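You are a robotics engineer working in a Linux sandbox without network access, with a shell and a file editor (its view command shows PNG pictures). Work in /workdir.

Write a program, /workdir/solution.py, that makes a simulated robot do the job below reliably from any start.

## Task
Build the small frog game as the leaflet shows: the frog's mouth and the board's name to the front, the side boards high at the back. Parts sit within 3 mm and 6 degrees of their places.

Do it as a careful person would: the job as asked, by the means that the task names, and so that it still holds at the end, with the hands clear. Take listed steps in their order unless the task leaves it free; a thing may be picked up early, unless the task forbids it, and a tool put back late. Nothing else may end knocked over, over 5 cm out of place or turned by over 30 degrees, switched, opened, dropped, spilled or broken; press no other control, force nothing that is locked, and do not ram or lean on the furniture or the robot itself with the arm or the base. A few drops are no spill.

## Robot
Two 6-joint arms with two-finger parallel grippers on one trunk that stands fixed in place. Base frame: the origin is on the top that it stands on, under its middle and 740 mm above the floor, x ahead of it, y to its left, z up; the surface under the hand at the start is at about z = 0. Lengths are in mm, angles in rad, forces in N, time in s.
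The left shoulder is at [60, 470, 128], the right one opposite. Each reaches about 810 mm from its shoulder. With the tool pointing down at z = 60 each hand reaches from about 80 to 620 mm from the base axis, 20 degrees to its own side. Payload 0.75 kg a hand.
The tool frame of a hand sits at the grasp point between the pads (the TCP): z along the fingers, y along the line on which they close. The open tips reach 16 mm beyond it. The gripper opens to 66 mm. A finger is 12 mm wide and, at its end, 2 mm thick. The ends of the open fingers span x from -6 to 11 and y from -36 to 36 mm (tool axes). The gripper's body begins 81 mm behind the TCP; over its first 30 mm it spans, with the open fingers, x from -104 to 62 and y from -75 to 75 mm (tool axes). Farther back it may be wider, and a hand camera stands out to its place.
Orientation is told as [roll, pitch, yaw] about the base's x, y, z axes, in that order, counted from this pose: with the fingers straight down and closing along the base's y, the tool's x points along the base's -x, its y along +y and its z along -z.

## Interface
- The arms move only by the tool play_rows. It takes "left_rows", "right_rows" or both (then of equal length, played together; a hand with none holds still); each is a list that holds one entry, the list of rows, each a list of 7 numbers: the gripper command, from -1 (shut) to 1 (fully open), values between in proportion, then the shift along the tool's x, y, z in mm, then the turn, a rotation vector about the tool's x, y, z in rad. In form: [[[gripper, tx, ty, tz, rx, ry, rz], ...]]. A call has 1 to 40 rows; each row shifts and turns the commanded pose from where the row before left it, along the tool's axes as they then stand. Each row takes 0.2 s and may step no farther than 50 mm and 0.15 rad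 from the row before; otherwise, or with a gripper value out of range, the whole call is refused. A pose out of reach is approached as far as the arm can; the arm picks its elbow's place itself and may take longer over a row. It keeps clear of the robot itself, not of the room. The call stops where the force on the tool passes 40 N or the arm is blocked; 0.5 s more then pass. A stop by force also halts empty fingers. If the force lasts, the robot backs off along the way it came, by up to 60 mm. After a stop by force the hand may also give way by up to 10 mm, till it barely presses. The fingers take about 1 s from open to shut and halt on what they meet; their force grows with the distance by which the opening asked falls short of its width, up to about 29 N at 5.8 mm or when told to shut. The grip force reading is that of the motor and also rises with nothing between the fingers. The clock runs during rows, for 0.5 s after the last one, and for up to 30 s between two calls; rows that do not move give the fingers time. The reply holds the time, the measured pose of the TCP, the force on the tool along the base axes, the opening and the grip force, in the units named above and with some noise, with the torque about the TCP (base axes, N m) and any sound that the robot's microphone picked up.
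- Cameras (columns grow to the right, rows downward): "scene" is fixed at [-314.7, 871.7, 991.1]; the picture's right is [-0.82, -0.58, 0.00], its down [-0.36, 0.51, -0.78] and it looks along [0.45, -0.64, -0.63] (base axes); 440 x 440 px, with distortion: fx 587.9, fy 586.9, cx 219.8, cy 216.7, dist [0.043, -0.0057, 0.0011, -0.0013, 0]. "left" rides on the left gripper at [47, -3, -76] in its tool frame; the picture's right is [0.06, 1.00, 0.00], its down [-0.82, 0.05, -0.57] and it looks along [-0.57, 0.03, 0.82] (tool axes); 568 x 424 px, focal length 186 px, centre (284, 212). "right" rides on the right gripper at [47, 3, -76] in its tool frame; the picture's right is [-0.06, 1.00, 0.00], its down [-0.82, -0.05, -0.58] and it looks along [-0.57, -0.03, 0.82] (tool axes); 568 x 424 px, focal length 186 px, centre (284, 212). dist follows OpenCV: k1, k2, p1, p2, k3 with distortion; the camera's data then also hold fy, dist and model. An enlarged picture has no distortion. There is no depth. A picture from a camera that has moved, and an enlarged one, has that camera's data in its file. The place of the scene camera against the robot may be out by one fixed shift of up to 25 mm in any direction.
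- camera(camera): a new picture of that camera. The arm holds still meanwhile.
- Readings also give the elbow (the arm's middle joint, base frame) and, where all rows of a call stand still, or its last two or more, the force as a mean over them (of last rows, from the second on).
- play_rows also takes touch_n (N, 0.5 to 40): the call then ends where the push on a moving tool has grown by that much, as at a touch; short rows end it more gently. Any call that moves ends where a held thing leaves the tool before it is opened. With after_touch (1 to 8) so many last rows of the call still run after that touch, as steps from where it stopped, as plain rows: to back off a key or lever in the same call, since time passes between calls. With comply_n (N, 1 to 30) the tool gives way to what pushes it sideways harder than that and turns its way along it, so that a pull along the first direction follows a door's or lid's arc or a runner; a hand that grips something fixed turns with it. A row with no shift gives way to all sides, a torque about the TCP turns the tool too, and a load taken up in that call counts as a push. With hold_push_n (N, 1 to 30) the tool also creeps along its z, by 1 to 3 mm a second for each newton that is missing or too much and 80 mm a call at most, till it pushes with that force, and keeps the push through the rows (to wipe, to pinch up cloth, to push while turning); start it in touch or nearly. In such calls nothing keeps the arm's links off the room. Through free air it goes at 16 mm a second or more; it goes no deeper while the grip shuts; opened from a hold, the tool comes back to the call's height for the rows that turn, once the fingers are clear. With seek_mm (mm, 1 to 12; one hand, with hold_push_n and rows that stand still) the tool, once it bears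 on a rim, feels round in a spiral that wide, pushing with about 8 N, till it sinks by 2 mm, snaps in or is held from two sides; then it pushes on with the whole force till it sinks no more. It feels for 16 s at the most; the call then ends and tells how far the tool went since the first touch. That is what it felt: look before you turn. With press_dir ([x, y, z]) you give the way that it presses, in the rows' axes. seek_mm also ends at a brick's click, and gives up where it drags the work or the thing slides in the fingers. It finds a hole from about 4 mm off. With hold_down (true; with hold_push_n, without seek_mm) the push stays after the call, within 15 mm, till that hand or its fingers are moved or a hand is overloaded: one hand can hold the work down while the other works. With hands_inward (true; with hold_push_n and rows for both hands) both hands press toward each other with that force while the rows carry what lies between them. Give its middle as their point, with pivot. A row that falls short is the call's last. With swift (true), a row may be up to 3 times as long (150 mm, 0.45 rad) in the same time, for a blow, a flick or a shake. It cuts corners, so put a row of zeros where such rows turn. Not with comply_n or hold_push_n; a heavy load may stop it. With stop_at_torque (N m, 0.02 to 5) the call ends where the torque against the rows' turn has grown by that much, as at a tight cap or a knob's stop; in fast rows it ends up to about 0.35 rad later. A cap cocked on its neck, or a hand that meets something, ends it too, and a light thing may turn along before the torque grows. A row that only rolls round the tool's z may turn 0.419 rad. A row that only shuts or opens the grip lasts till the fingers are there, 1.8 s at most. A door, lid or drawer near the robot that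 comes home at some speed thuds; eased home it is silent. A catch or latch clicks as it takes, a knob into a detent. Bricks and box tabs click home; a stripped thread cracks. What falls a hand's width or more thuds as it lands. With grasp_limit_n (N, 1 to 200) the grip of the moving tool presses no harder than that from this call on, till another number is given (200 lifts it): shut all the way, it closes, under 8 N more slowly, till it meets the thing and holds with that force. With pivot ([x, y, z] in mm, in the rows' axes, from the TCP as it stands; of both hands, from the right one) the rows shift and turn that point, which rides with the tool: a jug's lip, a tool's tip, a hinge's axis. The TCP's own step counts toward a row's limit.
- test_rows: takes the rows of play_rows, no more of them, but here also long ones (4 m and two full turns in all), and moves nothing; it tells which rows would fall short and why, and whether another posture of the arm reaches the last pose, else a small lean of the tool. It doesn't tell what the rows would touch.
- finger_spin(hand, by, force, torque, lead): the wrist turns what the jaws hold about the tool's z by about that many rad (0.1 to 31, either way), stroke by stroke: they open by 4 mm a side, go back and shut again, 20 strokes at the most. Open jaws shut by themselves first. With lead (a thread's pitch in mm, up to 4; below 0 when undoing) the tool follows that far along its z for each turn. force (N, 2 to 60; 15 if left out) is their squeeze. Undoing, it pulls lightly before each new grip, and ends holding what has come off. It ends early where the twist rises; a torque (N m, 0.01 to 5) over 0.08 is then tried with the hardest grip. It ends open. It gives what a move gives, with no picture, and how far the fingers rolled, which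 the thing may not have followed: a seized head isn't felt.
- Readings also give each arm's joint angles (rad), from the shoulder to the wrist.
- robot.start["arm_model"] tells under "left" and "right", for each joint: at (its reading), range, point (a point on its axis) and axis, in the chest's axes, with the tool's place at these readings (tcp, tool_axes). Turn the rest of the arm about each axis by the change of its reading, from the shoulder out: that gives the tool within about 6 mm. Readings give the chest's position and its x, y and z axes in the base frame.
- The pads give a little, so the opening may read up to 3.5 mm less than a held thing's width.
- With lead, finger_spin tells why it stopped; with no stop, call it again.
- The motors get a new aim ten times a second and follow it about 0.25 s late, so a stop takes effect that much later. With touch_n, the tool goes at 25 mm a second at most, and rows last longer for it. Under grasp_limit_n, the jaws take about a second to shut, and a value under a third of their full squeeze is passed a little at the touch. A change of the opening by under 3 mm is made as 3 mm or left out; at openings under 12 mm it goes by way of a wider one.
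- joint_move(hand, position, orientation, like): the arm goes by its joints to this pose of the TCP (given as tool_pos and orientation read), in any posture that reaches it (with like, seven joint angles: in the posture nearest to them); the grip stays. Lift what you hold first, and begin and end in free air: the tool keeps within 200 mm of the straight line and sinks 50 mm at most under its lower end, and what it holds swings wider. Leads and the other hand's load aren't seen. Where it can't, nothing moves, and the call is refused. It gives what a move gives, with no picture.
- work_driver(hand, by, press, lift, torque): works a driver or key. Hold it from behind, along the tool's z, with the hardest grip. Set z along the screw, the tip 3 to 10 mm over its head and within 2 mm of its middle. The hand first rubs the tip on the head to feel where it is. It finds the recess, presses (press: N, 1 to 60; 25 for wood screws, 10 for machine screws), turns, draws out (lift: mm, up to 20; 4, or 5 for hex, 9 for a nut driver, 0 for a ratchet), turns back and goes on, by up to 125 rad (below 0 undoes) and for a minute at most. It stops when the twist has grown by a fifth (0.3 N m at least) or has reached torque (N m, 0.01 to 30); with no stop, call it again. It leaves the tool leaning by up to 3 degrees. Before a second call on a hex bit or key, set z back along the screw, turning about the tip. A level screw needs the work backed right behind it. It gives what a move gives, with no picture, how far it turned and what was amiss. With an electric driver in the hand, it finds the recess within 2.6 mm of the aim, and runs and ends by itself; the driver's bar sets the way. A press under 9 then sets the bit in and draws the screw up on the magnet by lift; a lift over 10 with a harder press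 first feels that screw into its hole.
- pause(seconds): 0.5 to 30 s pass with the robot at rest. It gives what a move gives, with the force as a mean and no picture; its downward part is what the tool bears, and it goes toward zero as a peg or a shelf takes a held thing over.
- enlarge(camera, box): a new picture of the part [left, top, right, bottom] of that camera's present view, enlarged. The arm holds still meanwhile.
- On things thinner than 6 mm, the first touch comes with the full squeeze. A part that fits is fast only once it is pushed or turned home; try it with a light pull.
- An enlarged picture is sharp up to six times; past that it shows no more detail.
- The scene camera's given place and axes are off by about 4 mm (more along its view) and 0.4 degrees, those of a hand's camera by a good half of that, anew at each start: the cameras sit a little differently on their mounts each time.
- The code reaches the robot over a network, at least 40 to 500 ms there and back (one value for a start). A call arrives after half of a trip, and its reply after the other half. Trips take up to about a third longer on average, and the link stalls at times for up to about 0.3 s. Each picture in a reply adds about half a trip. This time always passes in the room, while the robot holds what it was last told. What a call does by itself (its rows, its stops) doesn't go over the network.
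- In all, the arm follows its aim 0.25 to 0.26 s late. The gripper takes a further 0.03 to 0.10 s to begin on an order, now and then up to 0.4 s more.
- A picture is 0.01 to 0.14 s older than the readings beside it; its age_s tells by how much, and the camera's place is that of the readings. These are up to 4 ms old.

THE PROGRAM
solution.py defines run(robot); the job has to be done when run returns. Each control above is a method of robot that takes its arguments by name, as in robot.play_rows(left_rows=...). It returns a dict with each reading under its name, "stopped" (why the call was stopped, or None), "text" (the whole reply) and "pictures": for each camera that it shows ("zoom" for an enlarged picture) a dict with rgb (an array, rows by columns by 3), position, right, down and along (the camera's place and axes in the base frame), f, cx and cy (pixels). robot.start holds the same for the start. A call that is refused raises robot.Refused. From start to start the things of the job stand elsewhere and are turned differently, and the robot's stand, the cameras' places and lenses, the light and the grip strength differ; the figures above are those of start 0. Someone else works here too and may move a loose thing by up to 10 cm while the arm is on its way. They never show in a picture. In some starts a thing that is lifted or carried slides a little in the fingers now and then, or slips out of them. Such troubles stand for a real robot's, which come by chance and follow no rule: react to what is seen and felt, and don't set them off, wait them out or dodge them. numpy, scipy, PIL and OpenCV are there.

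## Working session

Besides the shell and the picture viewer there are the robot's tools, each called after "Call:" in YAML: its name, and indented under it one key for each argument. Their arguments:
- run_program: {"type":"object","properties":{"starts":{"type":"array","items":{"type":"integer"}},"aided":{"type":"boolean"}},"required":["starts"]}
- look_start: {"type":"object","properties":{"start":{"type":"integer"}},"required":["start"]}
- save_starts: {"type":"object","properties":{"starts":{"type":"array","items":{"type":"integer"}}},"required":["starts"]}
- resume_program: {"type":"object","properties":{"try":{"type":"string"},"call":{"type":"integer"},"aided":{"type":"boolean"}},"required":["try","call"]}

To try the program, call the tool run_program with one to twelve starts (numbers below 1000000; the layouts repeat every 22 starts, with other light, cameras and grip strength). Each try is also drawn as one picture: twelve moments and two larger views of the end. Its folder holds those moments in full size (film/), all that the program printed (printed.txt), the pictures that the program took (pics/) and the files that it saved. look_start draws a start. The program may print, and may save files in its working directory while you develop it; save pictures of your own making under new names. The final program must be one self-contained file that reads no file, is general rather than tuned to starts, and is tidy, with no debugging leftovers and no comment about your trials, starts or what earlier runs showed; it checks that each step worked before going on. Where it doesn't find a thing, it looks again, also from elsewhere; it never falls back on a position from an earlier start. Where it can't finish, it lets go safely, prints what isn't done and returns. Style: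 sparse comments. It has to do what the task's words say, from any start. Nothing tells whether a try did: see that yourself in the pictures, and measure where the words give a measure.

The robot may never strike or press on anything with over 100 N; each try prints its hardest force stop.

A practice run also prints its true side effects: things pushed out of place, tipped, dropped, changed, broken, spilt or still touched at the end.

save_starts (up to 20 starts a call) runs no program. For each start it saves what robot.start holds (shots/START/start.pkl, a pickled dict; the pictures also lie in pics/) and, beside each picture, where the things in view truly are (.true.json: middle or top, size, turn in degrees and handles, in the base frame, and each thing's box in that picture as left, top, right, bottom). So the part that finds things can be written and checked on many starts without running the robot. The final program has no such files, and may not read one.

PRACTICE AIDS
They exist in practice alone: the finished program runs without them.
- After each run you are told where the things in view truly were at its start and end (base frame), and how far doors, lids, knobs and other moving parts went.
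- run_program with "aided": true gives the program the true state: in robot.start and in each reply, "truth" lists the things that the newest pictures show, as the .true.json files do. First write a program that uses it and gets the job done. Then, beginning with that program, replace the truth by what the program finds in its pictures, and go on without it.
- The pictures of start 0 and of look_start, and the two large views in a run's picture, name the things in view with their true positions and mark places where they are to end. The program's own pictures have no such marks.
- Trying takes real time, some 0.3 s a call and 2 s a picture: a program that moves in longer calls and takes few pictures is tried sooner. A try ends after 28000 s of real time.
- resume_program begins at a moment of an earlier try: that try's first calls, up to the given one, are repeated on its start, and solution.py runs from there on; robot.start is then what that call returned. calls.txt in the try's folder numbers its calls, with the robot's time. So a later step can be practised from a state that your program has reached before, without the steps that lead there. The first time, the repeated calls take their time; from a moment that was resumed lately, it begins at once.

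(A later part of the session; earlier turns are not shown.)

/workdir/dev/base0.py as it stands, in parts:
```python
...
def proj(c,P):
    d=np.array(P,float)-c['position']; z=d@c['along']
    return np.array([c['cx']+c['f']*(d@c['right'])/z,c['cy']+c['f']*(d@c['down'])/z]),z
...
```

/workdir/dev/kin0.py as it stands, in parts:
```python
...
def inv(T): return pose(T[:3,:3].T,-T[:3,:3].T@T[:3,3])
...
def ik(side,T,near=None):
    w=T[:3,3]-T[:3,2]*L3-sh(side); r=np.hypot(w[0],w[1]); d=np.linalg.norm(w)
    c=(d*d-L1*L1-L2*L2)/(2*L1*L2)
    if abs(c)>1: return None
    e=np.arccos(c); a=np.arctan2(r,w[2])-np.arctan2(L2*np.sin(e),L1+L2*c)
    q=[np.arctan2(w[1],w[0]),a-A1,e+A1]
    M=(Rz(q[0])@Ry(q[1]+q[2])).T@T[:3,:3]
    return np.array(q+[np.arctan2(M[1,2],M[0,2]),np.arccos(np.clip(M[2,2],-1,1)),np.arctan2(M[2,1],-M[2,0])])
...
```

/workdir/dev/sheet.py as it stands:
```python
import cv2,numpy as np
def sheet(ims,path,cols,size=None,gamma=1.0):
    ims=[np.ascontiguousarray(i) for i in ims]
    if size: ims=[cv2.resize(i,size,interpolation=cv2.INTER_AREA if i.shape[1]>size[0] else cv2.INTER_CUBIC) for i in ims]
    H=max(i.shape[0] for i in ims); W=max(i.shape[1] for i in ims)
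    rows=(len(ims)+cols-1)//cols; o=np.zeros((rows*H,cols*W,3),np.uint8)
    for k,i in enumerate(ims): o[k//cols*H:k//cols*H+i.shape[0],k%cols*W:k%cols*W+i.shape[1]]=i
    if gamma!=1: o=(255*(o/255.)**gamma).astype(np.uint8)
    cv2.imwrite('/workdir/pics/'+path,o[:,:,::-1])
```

View /workdir/pics/a.png

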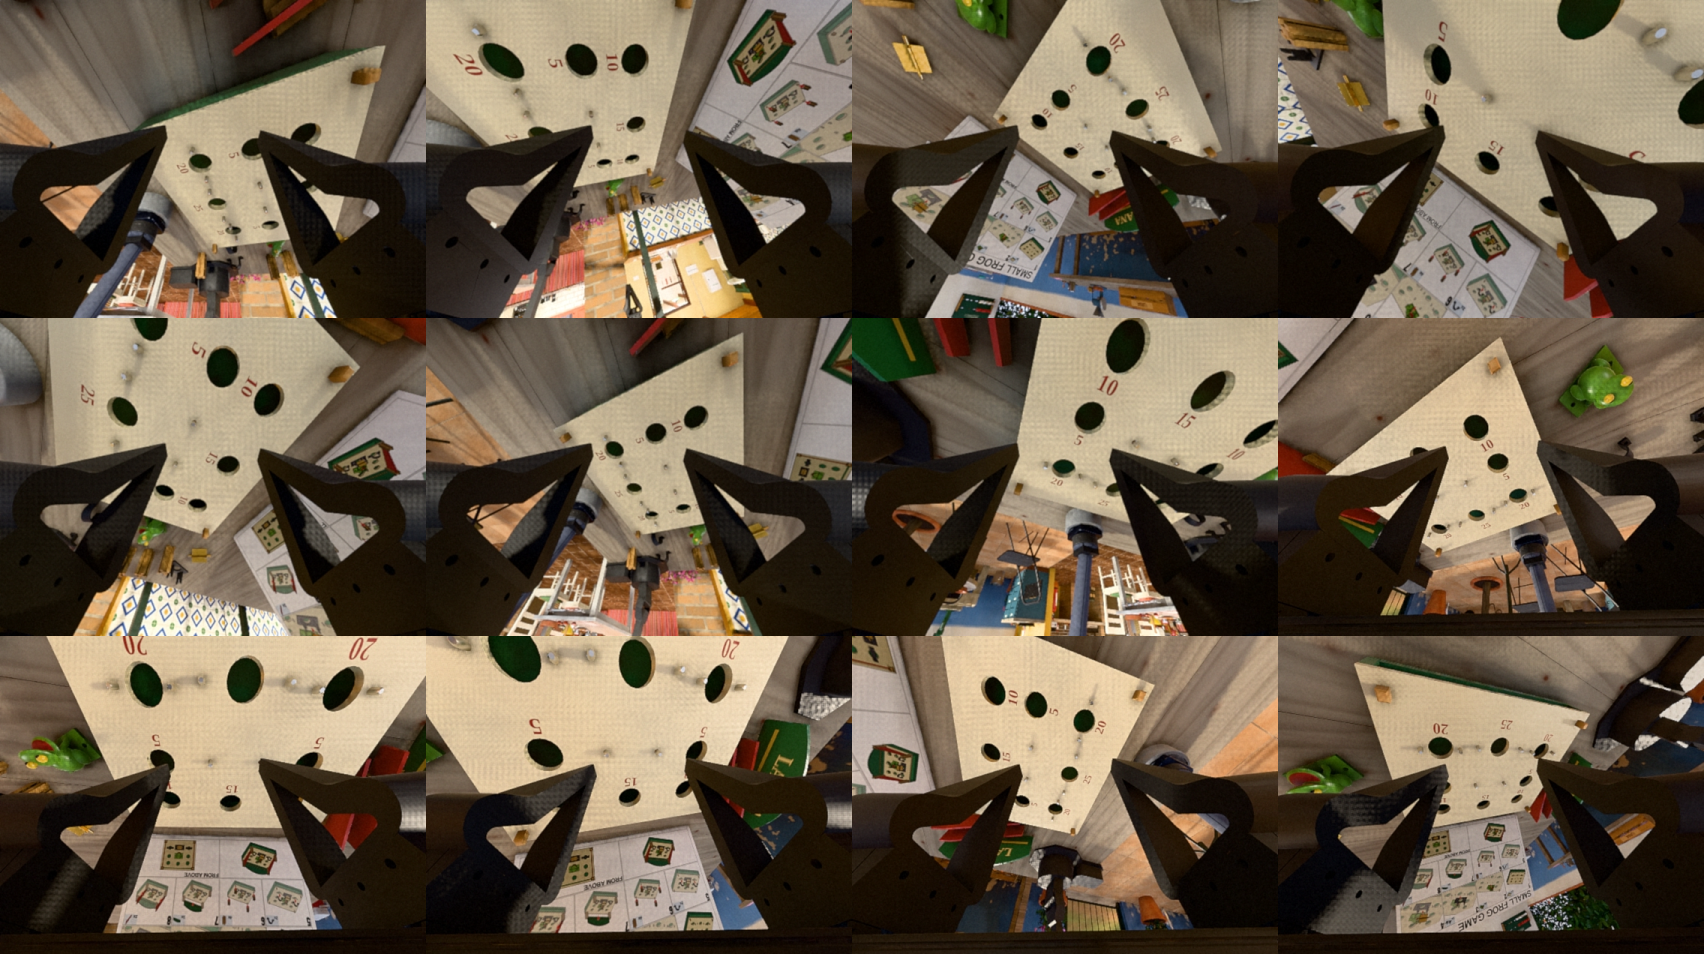

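```bash
cd /workdir; python3 - <<'E'
import sys; sys.path.insert(0,'dev')
from kin0 import *
np.set_printoptions(precision=1,suppress=True,linewidth=220)
B,out,sw,st=pickle.load(open('runs/006_start0/views.pkl','rb'))
qc=np.array([ik('right',s[0]) for s in sw]); qm=np.array([ik('right',s[1]) for s in sw])
for i in list(range(0,84)):
    s=sw[i]; j=i//28
    print(j,'%5.1f'%((qc[i,j]-qc[0,j])*1e3),(qm[i]-qc[0])*1e3,s[1][:3,3]-s[0][:3,3],s[2])
E
```

```text
0   0.0 [  5.7  28.5  -8.8  -2.   17.3 -12.5] [ -1.7   1.4 -10.4] [2.7, 3.5, 0.8]
0   5.0 [ 5.5 26.6 -6.3 -1.9 14.7 -7.6] [  0.2  -0.  -10.3] [4.0, 2.9, 1.3]
0  10.0 [ 5.9 26.3 -6.1 -3.8 14.9 -5.3] [  2.1  -1.6 -10.2] [2.0, 2.6, 1.0]
0  15.0 [ 8.1 24.6 -4.2 -0.9 11.6 -4.9] [  2.8  -1.8 -10. ] [3.8, 5.2, 1.9]
0  20.0 [15.2 23.5 -1.7 -0.9  9.3 -4.8] [  2.   -1.3 -10.2] [2.4, 3.1, -0.1]
0  25.0 [21.2 22.7  0.1 -1.9  8.3 -5.8] [  1.6  -1.3 -10.4] [2.9, 5.0, 1.8]
0  30.0 [26.3 22.3  0.4 -3.8 10.4 -2.9] [  1.6  -1.9 -10.3] [1.0, 1.9, -0.6]
0  27.0 [26.5 22.7 -0.5 -3.6 14.9 -1.7] [ -0.   -1.7 -10.2] [1.1, 1.4, 0.4]
0  24.0 [26.2 21.6  1.1 -0.8  8.3 -1.8] [ -0.9   0.1 -10.2] [1.0, 3.0, 1.6]
0  21.0 [25.7 23.7 -2.4 -0.8  9.8 -2.4] [ -1.6   1.2 -10.1] [1.7, 4.3, 1.9]
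0  18.0 [21.  23.  -0.7 -1.   8.7 -7.1] [ -1.    0.6 -10.3] [1.3, 3.5, 0.3]
0  15.0 [20.5 21.9 -0.3 -0.8 15.4 -7.6] [-2.8  0.1 -9.9] [-0.2, 1.1, -1.6]
0  12.0 [18.8 21.5  0.8 -0.8 13.8 -8.3] [ -3.2   0.5 -10. ] [0.0, 0.6, -0.7]
0   9.0 [15.4 22.8 -1.  -3.8 15.3 -7.8] [ -2.6   0.2 -10.1] [-0.1, 0.5, -0.6]
0   6.0 [11.7 22.9 -2.7 -3.8 16.9 -8.5] [-2.3 -0.  -9.6] [-0.7, 0.7, -0.1]
0   3.0 [11.6 21.  -0.3 -6.  10.5 -8.7] [-2.6  1.1 -9.5] [1.8, 2.4, 0.5]
0   0.0 [ 8.1 22.7 -2.8 -5.9 13.4 -6.2] [-2.4  1.  -9.5] [-0.1, 1.1, -0.2]
0  -5.0 [-2.6 22.9 -3.2 -2.  12.4 -8.7] [-0.7  0.2 -9.5] [1.6, 1.6, -0.5]
0 -10.0 [-4.8 22.3 -2.5 -1.8 17.3 -8.9] [-2.5  0.  -9.4] [-0.3, 0.2, -0.3]
0  -7.0 [-4.9 21.5 -1.5 -1.8 17.1 -9. ] [-1.5 -1.  -9.3] [-0.2, -0.6, -0.6]
0  -4.0 [-5.1 21.2 -1.5 -1.9 15.4 -9.2] [-0.1 -1.6 -9.2] [0.6, 1.7, 0.0]
0  -1.0 [-5.  21.5 -2.4 -1.8 15.9 -7.1] [ 1.  -2.3 -9.1] [1.6, 2.2, 1.1]
0   2.0 [-4.4 21.5 -3.1 -4.  11.7 -6.6] [ 2.8 -2.4 -8.9] [2.2, 2.8, 0.3]
0   5.0 [-1.5 20.6 -1.4 -4.  10.9 -5.7] [ 2.8 -2.6 -9. ] [1.7, 1.9, 0.3]
0   8.0 [ 3.1 20.8 -1.7 -4.  11.  -6. ] [ 2.2 -2.1 -9. ] [2.2, 2.7, 1.5]
0  12.0 [ 7.  20.1 -0.4 -3.9 13.5 -6.2] [ 1.8 -2.8 -9. ] [0.1, -0.6, -0.2]
0  16.0 [10.6 19.3  0.4 -3.9 11.5 -6.6] [ 2.1 -2.8 -8.9] [1.9, 2.1, 1.6]
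0   0.0 [ 6.9 19.4 -0.1 -4.9 13.9 -6.4] [-2.6  0.1 -8.8] [-1.2, -0.5, -1.0]
1   0.0 [ 6.4 19.5 -0.6 -4.9 14.3 -6.9] [-2.4 -0.  -8.7] [-0.1, -1.6, -1.0]
1   5.0 [ 5.9 19.9 -1.6 -3.9 12.8 -5.3] [-2.3  0.1 -6.3] [-0.5, -0.2, 0.5]
1  10.0 [ 5.3 20.3 -2.5 -3.9 13.4 -5.9] [-2.2 -0.3 -3.9] [-0.4, -0.9, -0.1]
1  15.0 [ 5.1 20.1 -2.  -4.  10.  -6.1] [-2.  -0.1 -1.7] [-0.3, -1.0, 0.7]
1  20.0 [ 5.1 21.   3.  -4.1  2.2 -6.1] [-1.8  0.1 -1.3] [0.6, 1.5, 0.8]
1  25.0 [ 5.8 28.5  4.1 -5.5 11.6 -5.5] [-3.  -1.4 -2.7] [-0.8, -2.1, 0.1]
1  30.0 [ 5.6 30.1  5.2 -5.6  4.9 -5.7] [-2.4 -0.8 -1.5] [-1.0, 0.6, 0.2]
1  27.0 [ 5.4 30.9  4.3 -5.5  8.9 -5.8] [-2.5 -1.1 -3. ] [-1.0, -0.8, 0.0]
1  24.0 [ 5.4 31.3  3.5 -5.3 12.4 -3.9] [-2.7 -1.4 -4.3] [-0.5, -3.0, -1.1]
1  21.0 [ 5.3 30.3  5.  -5.3  9.9 -3.9] [-2.5 -1.1 -5.7] [-1.3, -0.9, -0.4]
1  18.0 [ 5.1 30.7  4.5 -5.3 12.1 -4.2] [-2.5 -1.3 -7. ] [-1.1, -1.6, 0.0]
1  15.0 [ 4.7 31.   2.2 -3.4 13.8 -6.5] [-2.5 -0.9 -7.9] [-1.4, 0.0, -0.7]
1  12.0 [ 4.3 31.9  1.  -1.6  9.1 -6.8] [-1.8  0.3 -9.4] [0.2, 1.5, 0.4]
1   9.0 [ 4.7 31.6  0.5 -2.3 17.  -6.5] [ -2.6  -0.7 -10.4] [0.1, -0.9, -1.2]
1   6.0 [ 4.5 31.4  0.1 -2.3 19.6 -6.7] [ -2.6  -0.9 -11.6] [0.3, 0.0, -1.0]
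1   3.0 [ 3.7 30.9  0.4 -0.4 13.7 -5.3] [ -1.9   0.1 -12.8] [0.9, 2.5, -0.6]
1   0.0 [ 3.7 29.7  1.7 -0.4 15.7 -5.4] [ -2.2  -0.3 -14. ] [-0.1, 0.3, -1.4]
1  -5.0 [ 3.  23.5 -0.  -0.8 11.6 -6.1] [ -1.2   0.4 -13. ] [2.1, 2.3, -0.4]
1 -10.0 [ 3.2 19.4  0.2 -0.8 15.4 -5.9] [ -1.7  -0.1 -13.5] [0.4, 1.4, -0.5]
1  -7.0 [ 3.2 19.5 -0.5 -0.8 16.1 -5.9] [ -1.8  -0.3 -11.9] [0.1, 1.3, -0.8]
1  -4.0 [ 3.1 18.   1.  -0.9 12.  -6. ] [ -1.6  -0.2 -10.3] [1.6, 1.6, 0.4]
1  -1.0 [ 2.9 17.8  1.9 -1.   8.3 -6.1] [-1.4  0.1 -9.2] [1.7, 2.0, 0.2]
1   2.0 [ 2.6 17.6  1.7 -0.9 11.8 -6.4] [-1.8 -0.7 -7.6] [1.3, 2.2, 1.2]
1   5.0 [ 2.5 17.4  1.8 -1.1  8.8 -6.6] [-1.5 -0.5 -6.2] [0.8, 1.4, 0.9]
1   8.0 [ 2.6 18.1  0.4 -1.1  7.5 -7.4] [-1.3 -0.2 -4.7] [1.2, 2.2, 1.0]
1  12.0 [ 3.4 18.7 -0.5 -6.1  8.  -6.9] [-0.9 -0.7 -2.9] [-0.4, 0.0, -0.4]
1  16.0 [ 2.5 19.4  1.3 -2.  10.5 -6.6] [-1.8 -1.3 -1.9] [-0.5, 0.5, 0.0]
1   0.0 [ 2.5 19.4  1.  -2.7 17.7 -6.7] [-1.9 -1.6 -9.1] [-0.6, -0.1, -2.3]
2   0.0 [ 2.5 18.9  1.5 -2.7 17.7 -6.6] [-2.  -1.7 -9. ] [-0.6, -1.1, -1.6]
2   5.0 [ 2.9 20.  -0.3 -2.8 15.4 -6.3] [-1.  -0.1 -7.5] [2.4, 1.8, 1.6]
2  10.0 [ 2.4 20.2  2.6 -1.9 11.2 -6.7] [-0.3  0.8 -7. ] [2.1, 2.8, 1.9]
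2  15.0 [ 2.9 19.4  6.8 -2.6 14.  -6.2] [-0.6  0.5 -6.3] [1.4, 2.2, 0.9]
2  20.0 [ 2.  17.9 13.5 -0.5 13.6 -7.1] [-0.8  0.2 -6.1] [0.6, 0.4, -0.2]
2  25.0 [ 2.  17.9 17.5 -0.5  9.6 -7.1] [-0.2  1.  -5.9] [2.3, 3.0, 1.4]
2  30.0 [ 2.1 17.4 26.2 -5.3  8.6 -7.2] [ 0.1  0.  -6.7] [2.0, 2.2, 2.0]
2  27.0 [ 1.9 18.4 24.6 -5.1 15.2 -8.4] [-0.7 -1.3 -7.5] [1.6, 0.5, -0.4]
2  24.0 [ 2.2 17.5 25.9 -5.2 12.8 -8.1] [-1.1 -1.6 -8.4] [-0.2, 0.3, 0.0]
2  21.0 [ 1.9 19.3 22.3 -1.2 11.5 -7.2] [-1.3 -0.7 -9. ] [0.0, 0.0, 0.1]
2  18.0 [ 1.8 18.  24.7 -1.1 13.3 -7.4] [ -2.2  -2.  -10. ] [-1.4, -2.0, -2.3]
2  15.0 [ 2.  17.4 14.5 -2.3 19.2 -7.2] [-1.9 -1.9 -7.6] [-1.6, -2.0, -1.6]
2  12.0 [ 1.8 19.2 10.7 -4.4 19.3 -8.5] [-1.3 -1.9 -8.2] [-2.3, -2.0, -1.7]
2   9.0 [ 2.  17.9 12.2 -0.5 14.9 -8.1] [-2.1 -1.5 -9. ] [0.0, -1.4, -0.7]
2   6.0 [ 2.  17.9 10.5 -0.5 16.6 -8.1] [-2.4 -2.  -9.4] [-1.8, -1.7, -1.8]
2   3.0 [ 1.6 17.1  4.4 -0.7 18.6 -7.4] [-2.2 -1.9 -8.1] [-0.2, -0.3, 0.1]
2   0.0 [ 1.4 17.5  3.4 -1.7 19.2 -7.7] [-2.2 -2.5 -8.9] [-1.8, -1.5, -1.8]
2  -5.0 [ 2.  18.2  1.7 -2.  10.2 -7.1] [ -1.7  -1.4 -10.3] [-0.2, 0.9, -0.7]
2 -10.0 [ 1.9 18.4 -7.1 -2.1 16.7 -7.2] [-1.9 -1.8 -9.3] [-1.8, -0.8, -1.8]
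2  -7.0 [ 1.5 17.8 -6.8 -1.2 13.1 -7.6] [-1.2 -0.9 -8.2] [0.0, 0.0, 0.2]
2  -4.0 [ 1.3 17.2 -5.2 -1.4  7.1 -7.8] [-0.2  0.2 -7.5] [1.5, 2.9, 0.2]
2  -1.0 [ 1.5 17.4 -5.6 -1.3  9.2 -7.5] [-0.2  0.4 -6.6] [1.2, 2.3, 0.5]
2   2.0 [ 1.6 17.3 -4.  -1.2  9.8 -7.4] [-0.2  0.6 -6.1] [1.9, 2.1, 1.9]
2   5.0 [ 1.5 16.6  9.5 -1.   4.9 -7.6] [-0.8 -0.3 -8.9] [1.2, 2.2, 0.2]
2   8.0 [ 1.4 16.3 10.  -1.   4.8 -7.7] [-0.5  0.  -8. ] [2.0, 3.3, 0.0]
2  12.0 [ 1.1 17.9  7.1 -0.8 12.1 -8. ] [-0.4 -0.  -6.6] [0.3, 1.8, 0.6]
2  16.0 [ 0.9 18.1  7.  -0.8 11.9 -8.1] [ 0.1  0.6 -5.5] [2.5, 3.7, 1.9]
2   0.0 [ 1.2 18.   7.2 -2.8 11.9 -8. ] [ -1.5  -2.1 -10.3] [0.5, 0.4, -1.0]
```

```bash
cd /workdir
mkdir -p src; cat > src/a_geometry.py <<'E'
"""Builds the small frog game with two arms, guided by the hand cameras."""
import itertools

import cv2
import numpy as np
from scipy.spatial import ConvexHull
from scipy.spatial.transform import Rotation

DEG = np.pi / 180
EX, EY, EZ = np.eye(3)
DOWN = np.diag([-1.0, 1.0, -1.0])


# ---------------------------------------------------------------- geometry

def turn(vector):
    return cv2.Rodrigues(np.array(vector, float))[0]


def turn_vector(R):
    return Rotation.from_matrix(R[:3, :3]).as_rotvec()


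def pose(R=None, p=(0, 0, 0)):
    T = np.eye(4)
    if R is not None:
        T[:3, :3] = R
    T[:3, 3] = p
    return T


def flat(x, y, z=0.0, yaw=0.0):
    return pose(turn(EZ * yaw), (x, y, z))


def inverse(T):
    return pose(T[:3, :3].T, -T[:3, :3].T @ T[:3, 3])


def apply(T, points):
    return np.asarray(points, float) @ T[:3, :3].T + T[:3, 3]


def shifted(T, offset):
    return pose(T[:3, :3], T[:3, 3] + offset)


def step(v):
    return pose(turn(v[3:]), v[:3])


def difference(A, B):
    D = inverse(A) @ B
    return np.concatenate([D[:3, 3], turn_vector(D)])


def unit(v):
    return v / np.maximum(np.linalg.norm(v, axis=-1, keepdims=True), 1e-9)


def yaw_of(T):
    return np.arctan2(T[1, 0] - T[0, 1], T[0, 0] + T[1, 1])


def lean_of(T):
    return np.arccos(np.clip(T[2, 2], -1, 1))

E
cat > src/b_shapes.py <<'E'

# ------------------------------------------------------------------ shapes

class Shape:
    """A body made of convex solids, with sample points on its edges and on the marks of its faces."""

    def __init__(self, solids, marks=(), spacing=2.0):
        self.solids = [np.array(s, float) for s in solids]
        self.corners = np.vstack(self.solids)
        hulls = [ConvexHull(s) for s in self.solids]
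        planes = [np.unique(np.round(h.equations, 5), axis=0) for h in hulls]
        self.planes = np.vstack(planes)
        self.first = np.cumsum([0] + [len(p) for p in planes[:-1]])
        rows = []
        for hull in hulls:
            for i, neighbours in enumerate(hull.neighbors):
                for k, j in enumerate(neighbours):
                    n1, n2 = hull.equations[[i, j], :3]
                    if i < j and n1 @ n2 < 0.9999:
                        a, b = hull.points[np.delete(hull.simplices[i], k)]
                        rows += self._along(a, b, n1, n2, spacing, 0)
        rows = np.array(rows)
        P, n1, n2 = rows[:, :3], rows[:, 6:9], rows[:, 9:12]
        rows = list(rows[(self.distance(P + 0.3 * n1 - 0.05 * n2) > 0) & (self.distance(P + 0.3 * n2 - 0.05 * n1) > 0)])
        for outline, normal in marks:
            for a, b in zip(outline, np.roll(outline, -1, axis=0)):
                rows += self._along(a, b, normal, normal, spacing / 2, 1)
        rows = np.array(rows)
        self.P, self.tangent, self.n1, self.n2 = (rows[:, k:k + 3] for k in (0, 3, 6, 9))
        self.mark = rows[:, 12] > 0
        self.sharp = self.mark | (np.sum(self.n1 * self.n2, axis=1) < 0.75)
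        self.middle = (self.corners.min(0) + self.corners.max(0)) / 2
        self.radius = np.linalg.norm(self.corners - self.middle, axis=1).max()

    @staticmethod
    def _along(a, b, n1, n2, spacing, mark):
        n = max(1, round(np.linalg.norm(b - a) / spacing))
        return [[*(a + (b - a) * (i + 0.5) / n), *unit(b - a), *n1, *n2, mark] for i in range(n)]

    def distance(self, points):
        """A lower bound of the points' distance; negative inside."""
        d = points @ self.planes[:, :3].T + self.planes[:, 3]
        return np.maximum.reduceat(d, self.first, axis=1).min(axis=1)

    def hides(self, points, eye, margin=-0.15):
        start = (points @ self.planes[:, :3].T + self.planes[:, 3] - margin).astype(np.float32)
        rate = (self.planes[:, :3] @ eye + self.planes[:, 3] - margin).astype(np.float32) - start
        t = -start / np.where(np.abs(rate) < 1e-6, 1e-6, rate)
        enter = np.maximum.reduceat(np.where(rate <= -1e-6, t, 0), self.first, axis=1)
        leave = np.minimum.reduceat(np.where(rate > -1e-6, t, 1), self.first, axis=1)
        return (np.maximum(enter, 0) < np.minimum(leave, 1)).any(axis=1)


def block(xs, ys, zs):
    return np.array(list(itertools.product(xs, ys, zs)), float)


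def ring(x, y, z, r, n=16):
    a = np.arange(n) * 2 * np.pi / n
    return np.stack([x + r * np.cos(a), y + r * np.sin(a), np.full(n, z)], axis=1)


def hole(x, y, z, r, n=16):
    return ring(x, y, z, r, n), EZ


def slab(outline, half):
    """An outline in x and z, drawn out along y."""
    return np.array([(x, y, z) for x, z in outline for y in (-half, half)], float)


def egg(centre, radii, pitch=0.0):
    ball = np.vstack([ring(0, 0, np.sin(a), np.cos(a), 14) for a in np.linspace(-1.2, 1.2, 7)] + [EZ, -EZ])
    return apply(pose(turn(EX * pitch), centre), ball * radii)


def around(solids, count):
    return [apply(flat(0, 0, 0, 2 * np.pi * k / count), s) for k in range(count) for s in solids]

E
cat > src/d_vision.py <<'E'

# ------------------------------------------------------------------ vision

class View:
    """A picture with its camera's pose T in some frame."""

    def __init__(self, picture, T=None):
        self.rgb = np.asarray(picture["rgb"])
        self.f = picture["f"]
        self.centre = np.array([picture["cx"], picture["cy"]]) - 0.5
        self.size = np.array(self.rgb.shape[1::-1])
        axes = np.array([picture["right"], picture["down"], picture["along"]]).T
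        self.T = pose(turn(turn_vector(axes)), picture["position"]) if T is None else T
        log = np.log(cv2.GaussianBlur(self.rgb.astype(np.float32), (0, 0), 0.8) + 14)
        r, g, b = cv2.split(log)
        self.tones = cv2.merge([(r + g + b) / 3, 2 * (r - g), (r + g) / 2 * 1.5 - b * 1.5])

    def project(self, points):
        P = apply(inverse(self.T), points)
        z = np.maximum(P[..., 2:], 1e-3)
        return P[..., :2] / z * self.f + self.centre

    def rays(self, pixels):
        xy = (np.asarray(pixels, float) - self.centre) / self.f
        return np.concatenate([xy, np.ones_like(xy[..., :1])], axis=-1) @ self.T[:3, :3].T

    def onto(self, pixels, z):
        d = self.rays(pixels)
        return self.T[:3, 3] + d * (z - self.T[2, 3]) / np.minimum(d[..., 2:], -1e-3)

    def inside(self, pixels, border=2):
        return ((pixels > border) & (pixels < self.size - 1 - border)).all(axis=-1)

    def silhouette(self, shape, T):
        mask = np.zeros(self.size[::-1], np.uint8)
        for solid in shape.solids:
            uv = np.clip(self.project(apply(T, solid)), -4000, 4000)
            cv2.fillConvexPoly(mask, cv2.convexHull(np.round(uv * 8).astype(np.int32)), 1, shift=3)
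        return mask


def sample(image, pixels):
    uv = np.ascontiguousarray(pixels, np.float32)
    return cv2.remap(image, uv[..., 0], uv[..., 1], cv2.INTER_LINEAR, borderMode=cv2.BORDER_REPLICATE)


def visible_edges(view, shape, T, others=()):
    """Indices of the edge samples in plain sight. others: (shape, pose, margin) of what may hide them."""
    eye = apply(inverse(T), view.T[:3, 3])
    sight = unit(eye - shape.P)
    f1, f2 = np.sum(sight * shape.n1, axis=1), np.sum(sight * shape.n2, axis=1)
    ok = (f1 * f2 < 0) | (shape.sharp & (np.minimum(f1, f2) > 0.1))
    ok &= view.inside(view.project(apply(T, shape.P))) & (np.abs(np.sum(sight * shape.tangent, axis=1)) < 0.97)
    index = np.flatnonzero(ok)
    for other, where, margin in [(shape, T, -0.15), *others]:
        if len(index):
            local = inverse(where)
            index = index[~other.hides(apply(local @ T, shape.P[index]), apply(local, view.T[:3, 3]), margin)]
    return index


def edge_frames(view, shape, T, index):
    P = shape.P[index]
    uv = view.project(apply(T, P))
    along = unit(view.project(apply(T, P + 0.1 * shape.tangent[index])) - uv)
    return uv, along, along[:, ::-1] * [1, -1]


def edge_profiles(view, uv, along, normal, reach):
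    """Strength of the colour change across each edge, at offsets of -reach to reach pixels."""
    line = uv[:, None] + normal[:, None] * np.arange(-reach - 1, reach + 2)[None, :, None]
    tones = sum(sample(view.tones, line + along[:, None] * s) for s in (-1.5, 0, 1.5)) / 3
    return np.linalg.norm(tones[:, 2:] - tones[:, :-2], axis=2)


def find_edges(view, uv, along, normal, reach):
    strength = edge_profiles(view, uv, along, normal, reach + 1)
    mid, low, high = strength[:, 1:-1], strength[:, :-2], strength[:, 2:]
    offsets = np.arange(-reach, reach + 1)
    merit = np.where((mid >= low) & (mid > high), mid / (mid + 0.2), 0) * np.exp(-0.7 * (offsets / reach) ** 2)
    rows, best = np.arange(len(uv)), merit.argmax(axis=1)
    a, b, c = low[rows, best], mid[rows, best], high[rows, best]
    offset = offsets[best] + np.clip(0.5 * (a - c) / np.minimum(a - 2 * b + c, -1e-6), -0.5, 0.5)
    return offset, np.where(merit[rows, best] > 0, np.clip((b - 0.04) / 0.12, 0, 1), 0)


class Fit:
    def __init__(self, T, share=0.0, count=0, spread=None):
        self.T, self.share, self.count, self.spread = T, share, count, spread


def refine(views, shape, T, sigma, others=(), reaches=(8, 5, 3, 2, 2), prior=None):
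    """Moves the shape till its edges lie on those of the pictures. sigma: the prior's width in mm and rad."""
    prior = T if prior is None else prior
    weight = np.diag(1 / np.asarray(sigma, float) ** 2)
    for reach in reaches:
        found = []
        for view in views:
            index = visible_edges(view, shape, T, others)
            if len(index):
                uv, along, normal = edge_frames(view, shape, T, index)
                offset, trust = find_edges(view, uv, along, normal, reach)
                found.append((view, shape.P[index], normal, uv + normal * offset[:, None], trust))
        if not found:
            return Fit(T, spread=np.asarray(sigma))
        for scale in reach * np.array([0.6, 0.4, 0.3, 0.25]):
            H, g, good, count = weight.copy(), weight @ difference(T, prior), 0, 0
            for view, P, normal, goal, trust in found:
                C = inverse(view.T) @ T
                Q = apply(C, P)
                xy = Q[:, :2] / Q[:, 2:]
                error = np.sum((goal - view.centre - xy * view.f) * normal, axis=1)
                pull = np.column_stack([normal, -np.sum(normal * xy, axis=1)]) * view.f / Q[:, 2:] @ C[:3, :3]
                J = np.hstack([pull, np.cross(P, pull)])
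                w = trust / (1 + (error / scale) ** 2 / 2) ** 2 / (2 * scale) ** 2
                H += J.T @ (J * w[:, None])
                g += J.T @ (w * error)
                good += np.sum(np.minimum(2 * trust, 1) * (np.abs(error) < 1.2))
                count += len(P)
            T = T @ step(np.linalg.solve(H, g))
    return Fit(T, good / count, count, np.sqrt(np.diag(np.linalg.inv(H))))


def best_shifts(view, shape, T, others, reach, keep=3):
    """The shifts in the picture, of up to reach pixels, that lay most of the shape's edges on edges."""
    index = visible_edges(view, shape, T, others)
    if len(index) < 10:
        return []
    index = index[::1 + len(index) // 200]
    uv, _, normal = edge_frames(view, shape, T, index)
    cell = max(1, round(reach / 16))
    maps = view.edge_maps(cell)
    n = int(np.ceil(reach / cell))
    turns = np.round(np.arctan2(normal[:, 1], normal[:, 0]) / np.pi * 8).astype(int) % 8
    score = np.zeros((2 * n + 1, 2 * n + 1), np.float32)
    for (u, v), k in zip(np.round((uv + 0.5) / cell - 0.5).astype(int) + PAD, turns):
        score += maps[k][v - n:v + n + 1, u - n:u + n + 1]
    peaks = np.argwhere(score >= cv2.dilate(score, np.ones((5, 5))))
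    peaks = sorted(peaks, key=lambda p: -score[tuple(p)])[:keep]
    return [(score[tuple(p)] / len(uv), uv.mean(axis=0), (p[::-1] - n) * cell) for p in peaks]
E
python3 - <<'E'
import re
s=open('/workdir/src/d_vision.py').read()
s=s.replace('''    def silhouette(self''','''    def edge_maps(self, cell):
        """Edge strength in eight directions, on a grid of that many pixels."""
        if cell not in self.maps:
            small = cv2.resize(self.tones, None, fx=1 / cell, fy=1 / cell, interpolation=cv2.INTER_AREA)
            gx, gy = (cv2.Sobel(small, cv2.CV_32F, *d) / 4 for d in ((1, 0), (0, 1)))
            across = [np.linalg.norm(gx * np.cos(a) + gy * np.sin(a), axis=2) for a in np.arange(8) * np.pi / 8]
            clear = [np.maximum(across[k] - across[k - 4], 0) for k in range(8)]
            self.maps[cell] = [np.pad(cv2.GaussianBlur(c / (c + 0.15), (0, 0), 0.8), PAD) for c in clear]
        return self.maps[cell]

    def silhouette(self''').replace('''* 1.5 - b * 1.5])
''','''* 1.5 - b * 1.5])
        self.maps = {}
''').replace('''class View:''','''PAD = 28


class View:''')
s+='''

def search(views, shape, guesses, sigma, others, reach, keep=4, reaches=(5, 3, 2, 2)):
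    """Tries each guess at shifts of up to reach pixels in the first view, and refines the best."""
    view, trials = views[0], []
    eye = view.T[:3, 3]
    for T in guesses:
        for score, uv, shift in best_shifts(view, shape, T, others, reach):
            R = turn(np.cross(unit(view.rays(uv)), unit(view.rays(uv + shift))))
            trials.append((score, pose(R, eye - R @ eye) @ T, T))
    trials.sort(key=lambda t: -t[0])
    fits = [refine(views, shape, T, sigma, others, reaches, prior) for _, T, prior in trials[:keep]]
    return max(fits, key=lambda f: f.share * f.count ** 0.3, default=Fit(guesses[0], spread=np.asarray(sigma)))

'''
open('/workdir/src/d_vision.py','w').write(s)
E
cat > dev/lib.py <<'E'
import glob,pickle,sys,json,time
for _f in sorted(glob.glob('/workdir/src/[a-x]_*.py')): exec(compile(open(_f).read(),_f,'exec'))
sys.path.insert(0,'/workdir/dev')
from sheet import sheet
np.set_printoptions(precision=2,suppress=True,linewidth=200)
def draw(view,items,others=(),s=2,gamma=1.):
    im=cv2.resize(view.rgb,None,fx=s,fy=s,interpolation=cv2.INTER_CUBIC)
    if gamma!=1: im=(255*(im/255.)**gamma).astype(np.uint8)
    for shape,T in items:
        i=visible_edges(view,shape,T,others)
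        if not len(i): continue
        uv,al,n=edge_frames(view,shape,T,i); off,tr=find_edges(view,uv,al,n,2)
        for p,o,t in zip(uv,off,tr):
            cv2.circle(im,tuple(np.round(((p+.5)*s-.5)*8).astype(int)),8,(0,255,255) if abs(o)<1.2 and t>.2 else (255,0,255),-1,cv2.LINE_AA,3)
    return im
def crop(view,shape,T,im,s=2,pad=15):
    uv=view.project(apply(T,shape.corners)); a=np.maximum(uv.min(0)-pad,0); b=np.minimum(uv.max(0)+pad,view.size)
    a,b=(a*s).astype(int),(b*s).astype(int); return im[a[1]:b[1],a[0]:b[0]]
E
cat > /tmp/t.py <<'E'
exec(open('/workdir/dev/lib.py').read())
B,out,sw,st=pickle.load(open('runs/006_start0/views.pkl','rb'))
HOLES=[(-92,76),(92,76),(0,80),(-92,16),(92,16),(-92,-59),(92,-59),(0,-64)]
BOX=Shape([block((-160,160),(-135,135),(-.2,0))],[hole(x,y,0,17,24) for x,y in HOLES],spacing=8)
fing=Shape([np.vstack([block((-6,11),(33*s,36*s),(16,)),block((-25,25),(33*s,75*s),(-81,))]) for s in (1,-1)]+[block((-104,20),(-75,75),(-81,-111))])
ims=[];res=[]
for side,pic,z,C,M,F in out:
    v=View(pic); t=time.time(); o=[(fing,M,2)]
    eye=v.T[:3,3]; gs=[pose(turn(v.T[:3,2]*a),eye-turn(v.T[:3,2]*a)@eye)@shifted(B,[0,0,dz]) for a in (-.06,-.03,0,.03,.06) for dz in (-8,0,8)]
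    f=search([v],BOX,gs,[30,30,30,.2,.2,.2],o,30,keep=6,reaches=(8,6,4,3,2,2))
    Tt=B@inverse(f.T)@M
    print(side[0],'%.2f %d %.1fs'%(f.share,f.count,time.time()-t),f.spread[:3],'dpos',Tt[:3,3]-M[:3,3],'drot',turn_vector(Tt@inverse(M))/DEG,'at',M[:3,3].round())
    ims.append(draw(v,[(BOX,f.T)],o,1)); res.append(f.T)
pickle.dump(res,open('/tmp/boxfits.pkl','wb'))
sheet(ims[::7],'a.png',3)
E
python3 /tmp/t.py
```

```text
l 0.69 230 0.1s [0.13 0.44 0.22] dpos [ 0.37 -1.65 -0.38] drot [ 1.24 -0.07 -0.76] at [211. 222. 150.]
l 0.76 205 0.1s [0.28 0.1  0.16] dpos [ 4.19  4.63 -1.66] drot [ 0.67  0.26 -0.75] at [162.  45. 136.]
l 0.78 198 0.1s [0.28 0.09 0.19] dpos [ 3.08  4.05 -1.81] drot [ 0.49  0.2  -0.77] at [153.  78. 144.]
l 0.72 218 0.1s [0.18 0.26 0.25] dpos [ 3.36  2.88 -2.4 ] drot [ 1.2   0.59 -0.69] at [282. 159. 203.]
l 0.58 236 0.1s [0.32 0.12 0.27] dpos [ 2.88 -0.43 -3.63] drot [ 1.35  0.52 -0.7 ] at [309.  34. 204.]
l 0.64 157 0.1s [0.29 0.43 0.22] dpos [ 4.12  3.16 -1.24] drot [ 0.88  0.85 -1.11] at [234.  46. 175.]
l 0.61 248 0.1s [0.2  0.18 0.32] dpos [ 0.15  2.79 -4.05] drot [ 0.96 -0.47 -0.73] at [226. -22. 231.]
l 0.60 185 0.1s [0.19 0.22 0.23] dpos [ 2.73  0.99 -2.55] drot [ 0.97  0.61 -0.89] at [315. 112. 193.]
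l 0.62 213 0.1s [0.24 0.22 0.23] dpos [ 4.42  3.99 -1.39] drot [ 0.16  0.62 -1.12] at [257.  67. 178.]
l 0.66 134 0.1s [0.19 0.15 0.24] dpos [ 3.24  3.59 -2.98] drot [ 0.65 -0.15 -1.11] at [265.  77. 128.]
l 0.59 233 0.1s [0.39 0.17 0.3 ] dpos [ 0.33 -2.47 -1.5 ] drot [ 1.65  0.2  -0.87] at [342.  99. 218.]
l 0.56 212 0.1s [0.29 0.25 0.22] dpos [ 1.46  5.63 -2.39] drot [-0.03 -0.05 -1.09] at [271.  86. 205.]
l 0.65 215 0.1s [0.21 0.23 0.16] dpos [ 5.71  3.79 -1.99] drot [ 0.68  1.54 -0.83] at [276. 111. 170.]
l 0.63 203 0.1s [0.25 0.23 0.22] dpos [ 1.98  2.58 -4.28] drot [ 0.59 -0.47 -1.13] at [189. -22. 154.]
l 0.62 246 0.1s [0.3  0.13 0.33] dpos [ 2.02 -1.43 -5.84] drot [ 1.69 -0.11 -0.81] at [178. -21. 231.]
l 0.64 248 0.1s [0.16 0.34 0.33] dpos [10.2   1.48 -3.8 ] drot [ 0.45  2.58 -1.06] at [243. 197. 211.]
l 0.61 163 0.1s [0.26 0.24 0.22] dpos [ 3.47  2.94 -1.66] drot [ 0.61  0.78 -1.04] at [231. 114. 152.]
l 0.63 234 0.1s [0.23 0.19 0.39] dpos [ 1.22  2.74 -5.85] drot [ 0.61 -0.7  -1.  ] at [177. -42. 198.]
l 0.65 171 0.1s [0.18 0.17 0.21] dpos [ 1.24  1.7  -1.08] drot [ 0.61  0.41 -0.67] at [237. 186. 154.]
l 0.78 190 0.1s [0.18 0.24 0.27] dpos [ 3.73  1.52 -3.19] drot [ 0.65  1.48 -0.82] at [274. 207. 145.]
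r 0.61 215 0.1s [0.22 0.22 0.23] dpos [ 1.    7.84 -0.64] drot [ 0.66 -1.46  0.5 ] at [298.  13. 190.]
r 0.70 208 0.1s [0.21 0.16 0.42] dpos [-0.68  7.48 -3.11] drot [ 1.02 -0.81  1.  ] at [332. -36. 177.]
r 0.68 182 0.1s [0.21 0.18 0.19] dpos [-2.08  5.15  0.82] drot [ 1.21 -2.27  0.54] at [242.  -9. 142.]
r 0.67 265 0.1s [0.14 0.29 0.32] dpos [-0.33 10.14  1.67] drot [ 0.62 -1.47  1.27] at [307. -66. 171.]
r 0.72 187 0.1s [0.23 0.18 0.16] dpos [-2.71  7.26  1.66] drot [ 1.42 -1.91  1.02] at [245.  36. 156.]
r 0.66 259 0.1s [0.13 0.3  0.24] dpos [-4.69  9.52  2.82] drot [ 1.43 -2.03  1.45] at [253. -40. 181.]
r 0.73 217 0.1s [0.17 0.22 0.24] dpos [-4.95 10.11  4.47] drot [ 1.26 -1.88  2.01] at [196. -69. 124.]
r 0.72 181 0.1s [0.2  0.19 0.17] dpos [-1.38  5.94  2.31] drot [ 1.11 -2.07  0.73] at [258.  48. 155.]
r 0.69 239 0.1s [0.27 0.18 0.26] dpos [-6.26  6.44  1.88] drot [ 1.2  -2.16  0.69] at [176.  70. 186.]
r 0.78 196 0.1s [0.21 0.09 0.18] dpos [-3.39  5.69  1.83] drot [ 1.97 -2.12  1.26] at [193. -31. 132.]
r 0.65 253 0.1s [0.19 0.27 0.27] dpos [-8.    7.32  0.66] drot [ 1.84 -2.73  0.85] at [220. -10. 233.]
r 0.62 232 0.1s [0.27 0.19 0.18] dpos [-4.32  7.9   1.49] drot [ 1.39 -1.54  1.32] at [288. -10. 170.]
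r 0.73 202 0.1s [0.26 0.14 0.17] dpos [-4.73  2.52  3.13] drot [ 1.91 -1.93  0.71] at [158.  44. 149.]
r 0.71 277 0.1s [0.23 0.14 0.33] dpos [-2.38  6.19  5.41] drot [ 1.62 -1.8   1.18] at [156. -24. 196.]
r 0.68 176 0.1s [0.17 0.21 0.17] dpos [-7.04  9.34  4.42] drot [ 1.64 -1.39  1.57] at [197.  51. 129.]
r 0.66 253 0.1s [0.16 0.46 0.34] dpos [-2.22  9.98  2.46] drot [ 0.83 -2.29  0.99] at [268. -72. 212.]
r 0.74 227 0.1s [0.15 0.27 0.29] dpos [-2.43  8.68  2.08] drot [ 0.71 -1.85  1.13] at [323. -45. 164.]
r 0.68 246 0.1s [0.21 0.14 0.38] dpos [-4.38  6.69  2.42] drot [ 1.72 -2.42  1.01] at [191. -20. 222.]
r 0.72 204 0.1s [0.19 0.23 0.21] dpos [-2.44  6.69  1.34] drot [ 1.43 -1.83  0.66] at [196. -14. 186.]
r 0.71 210 0.1s [0.24 0.16 0.28] dpos [-4.46  7.88  1.17] drot [ 1.27 -1.78  1.41] at [368.  -4. 137.]
```

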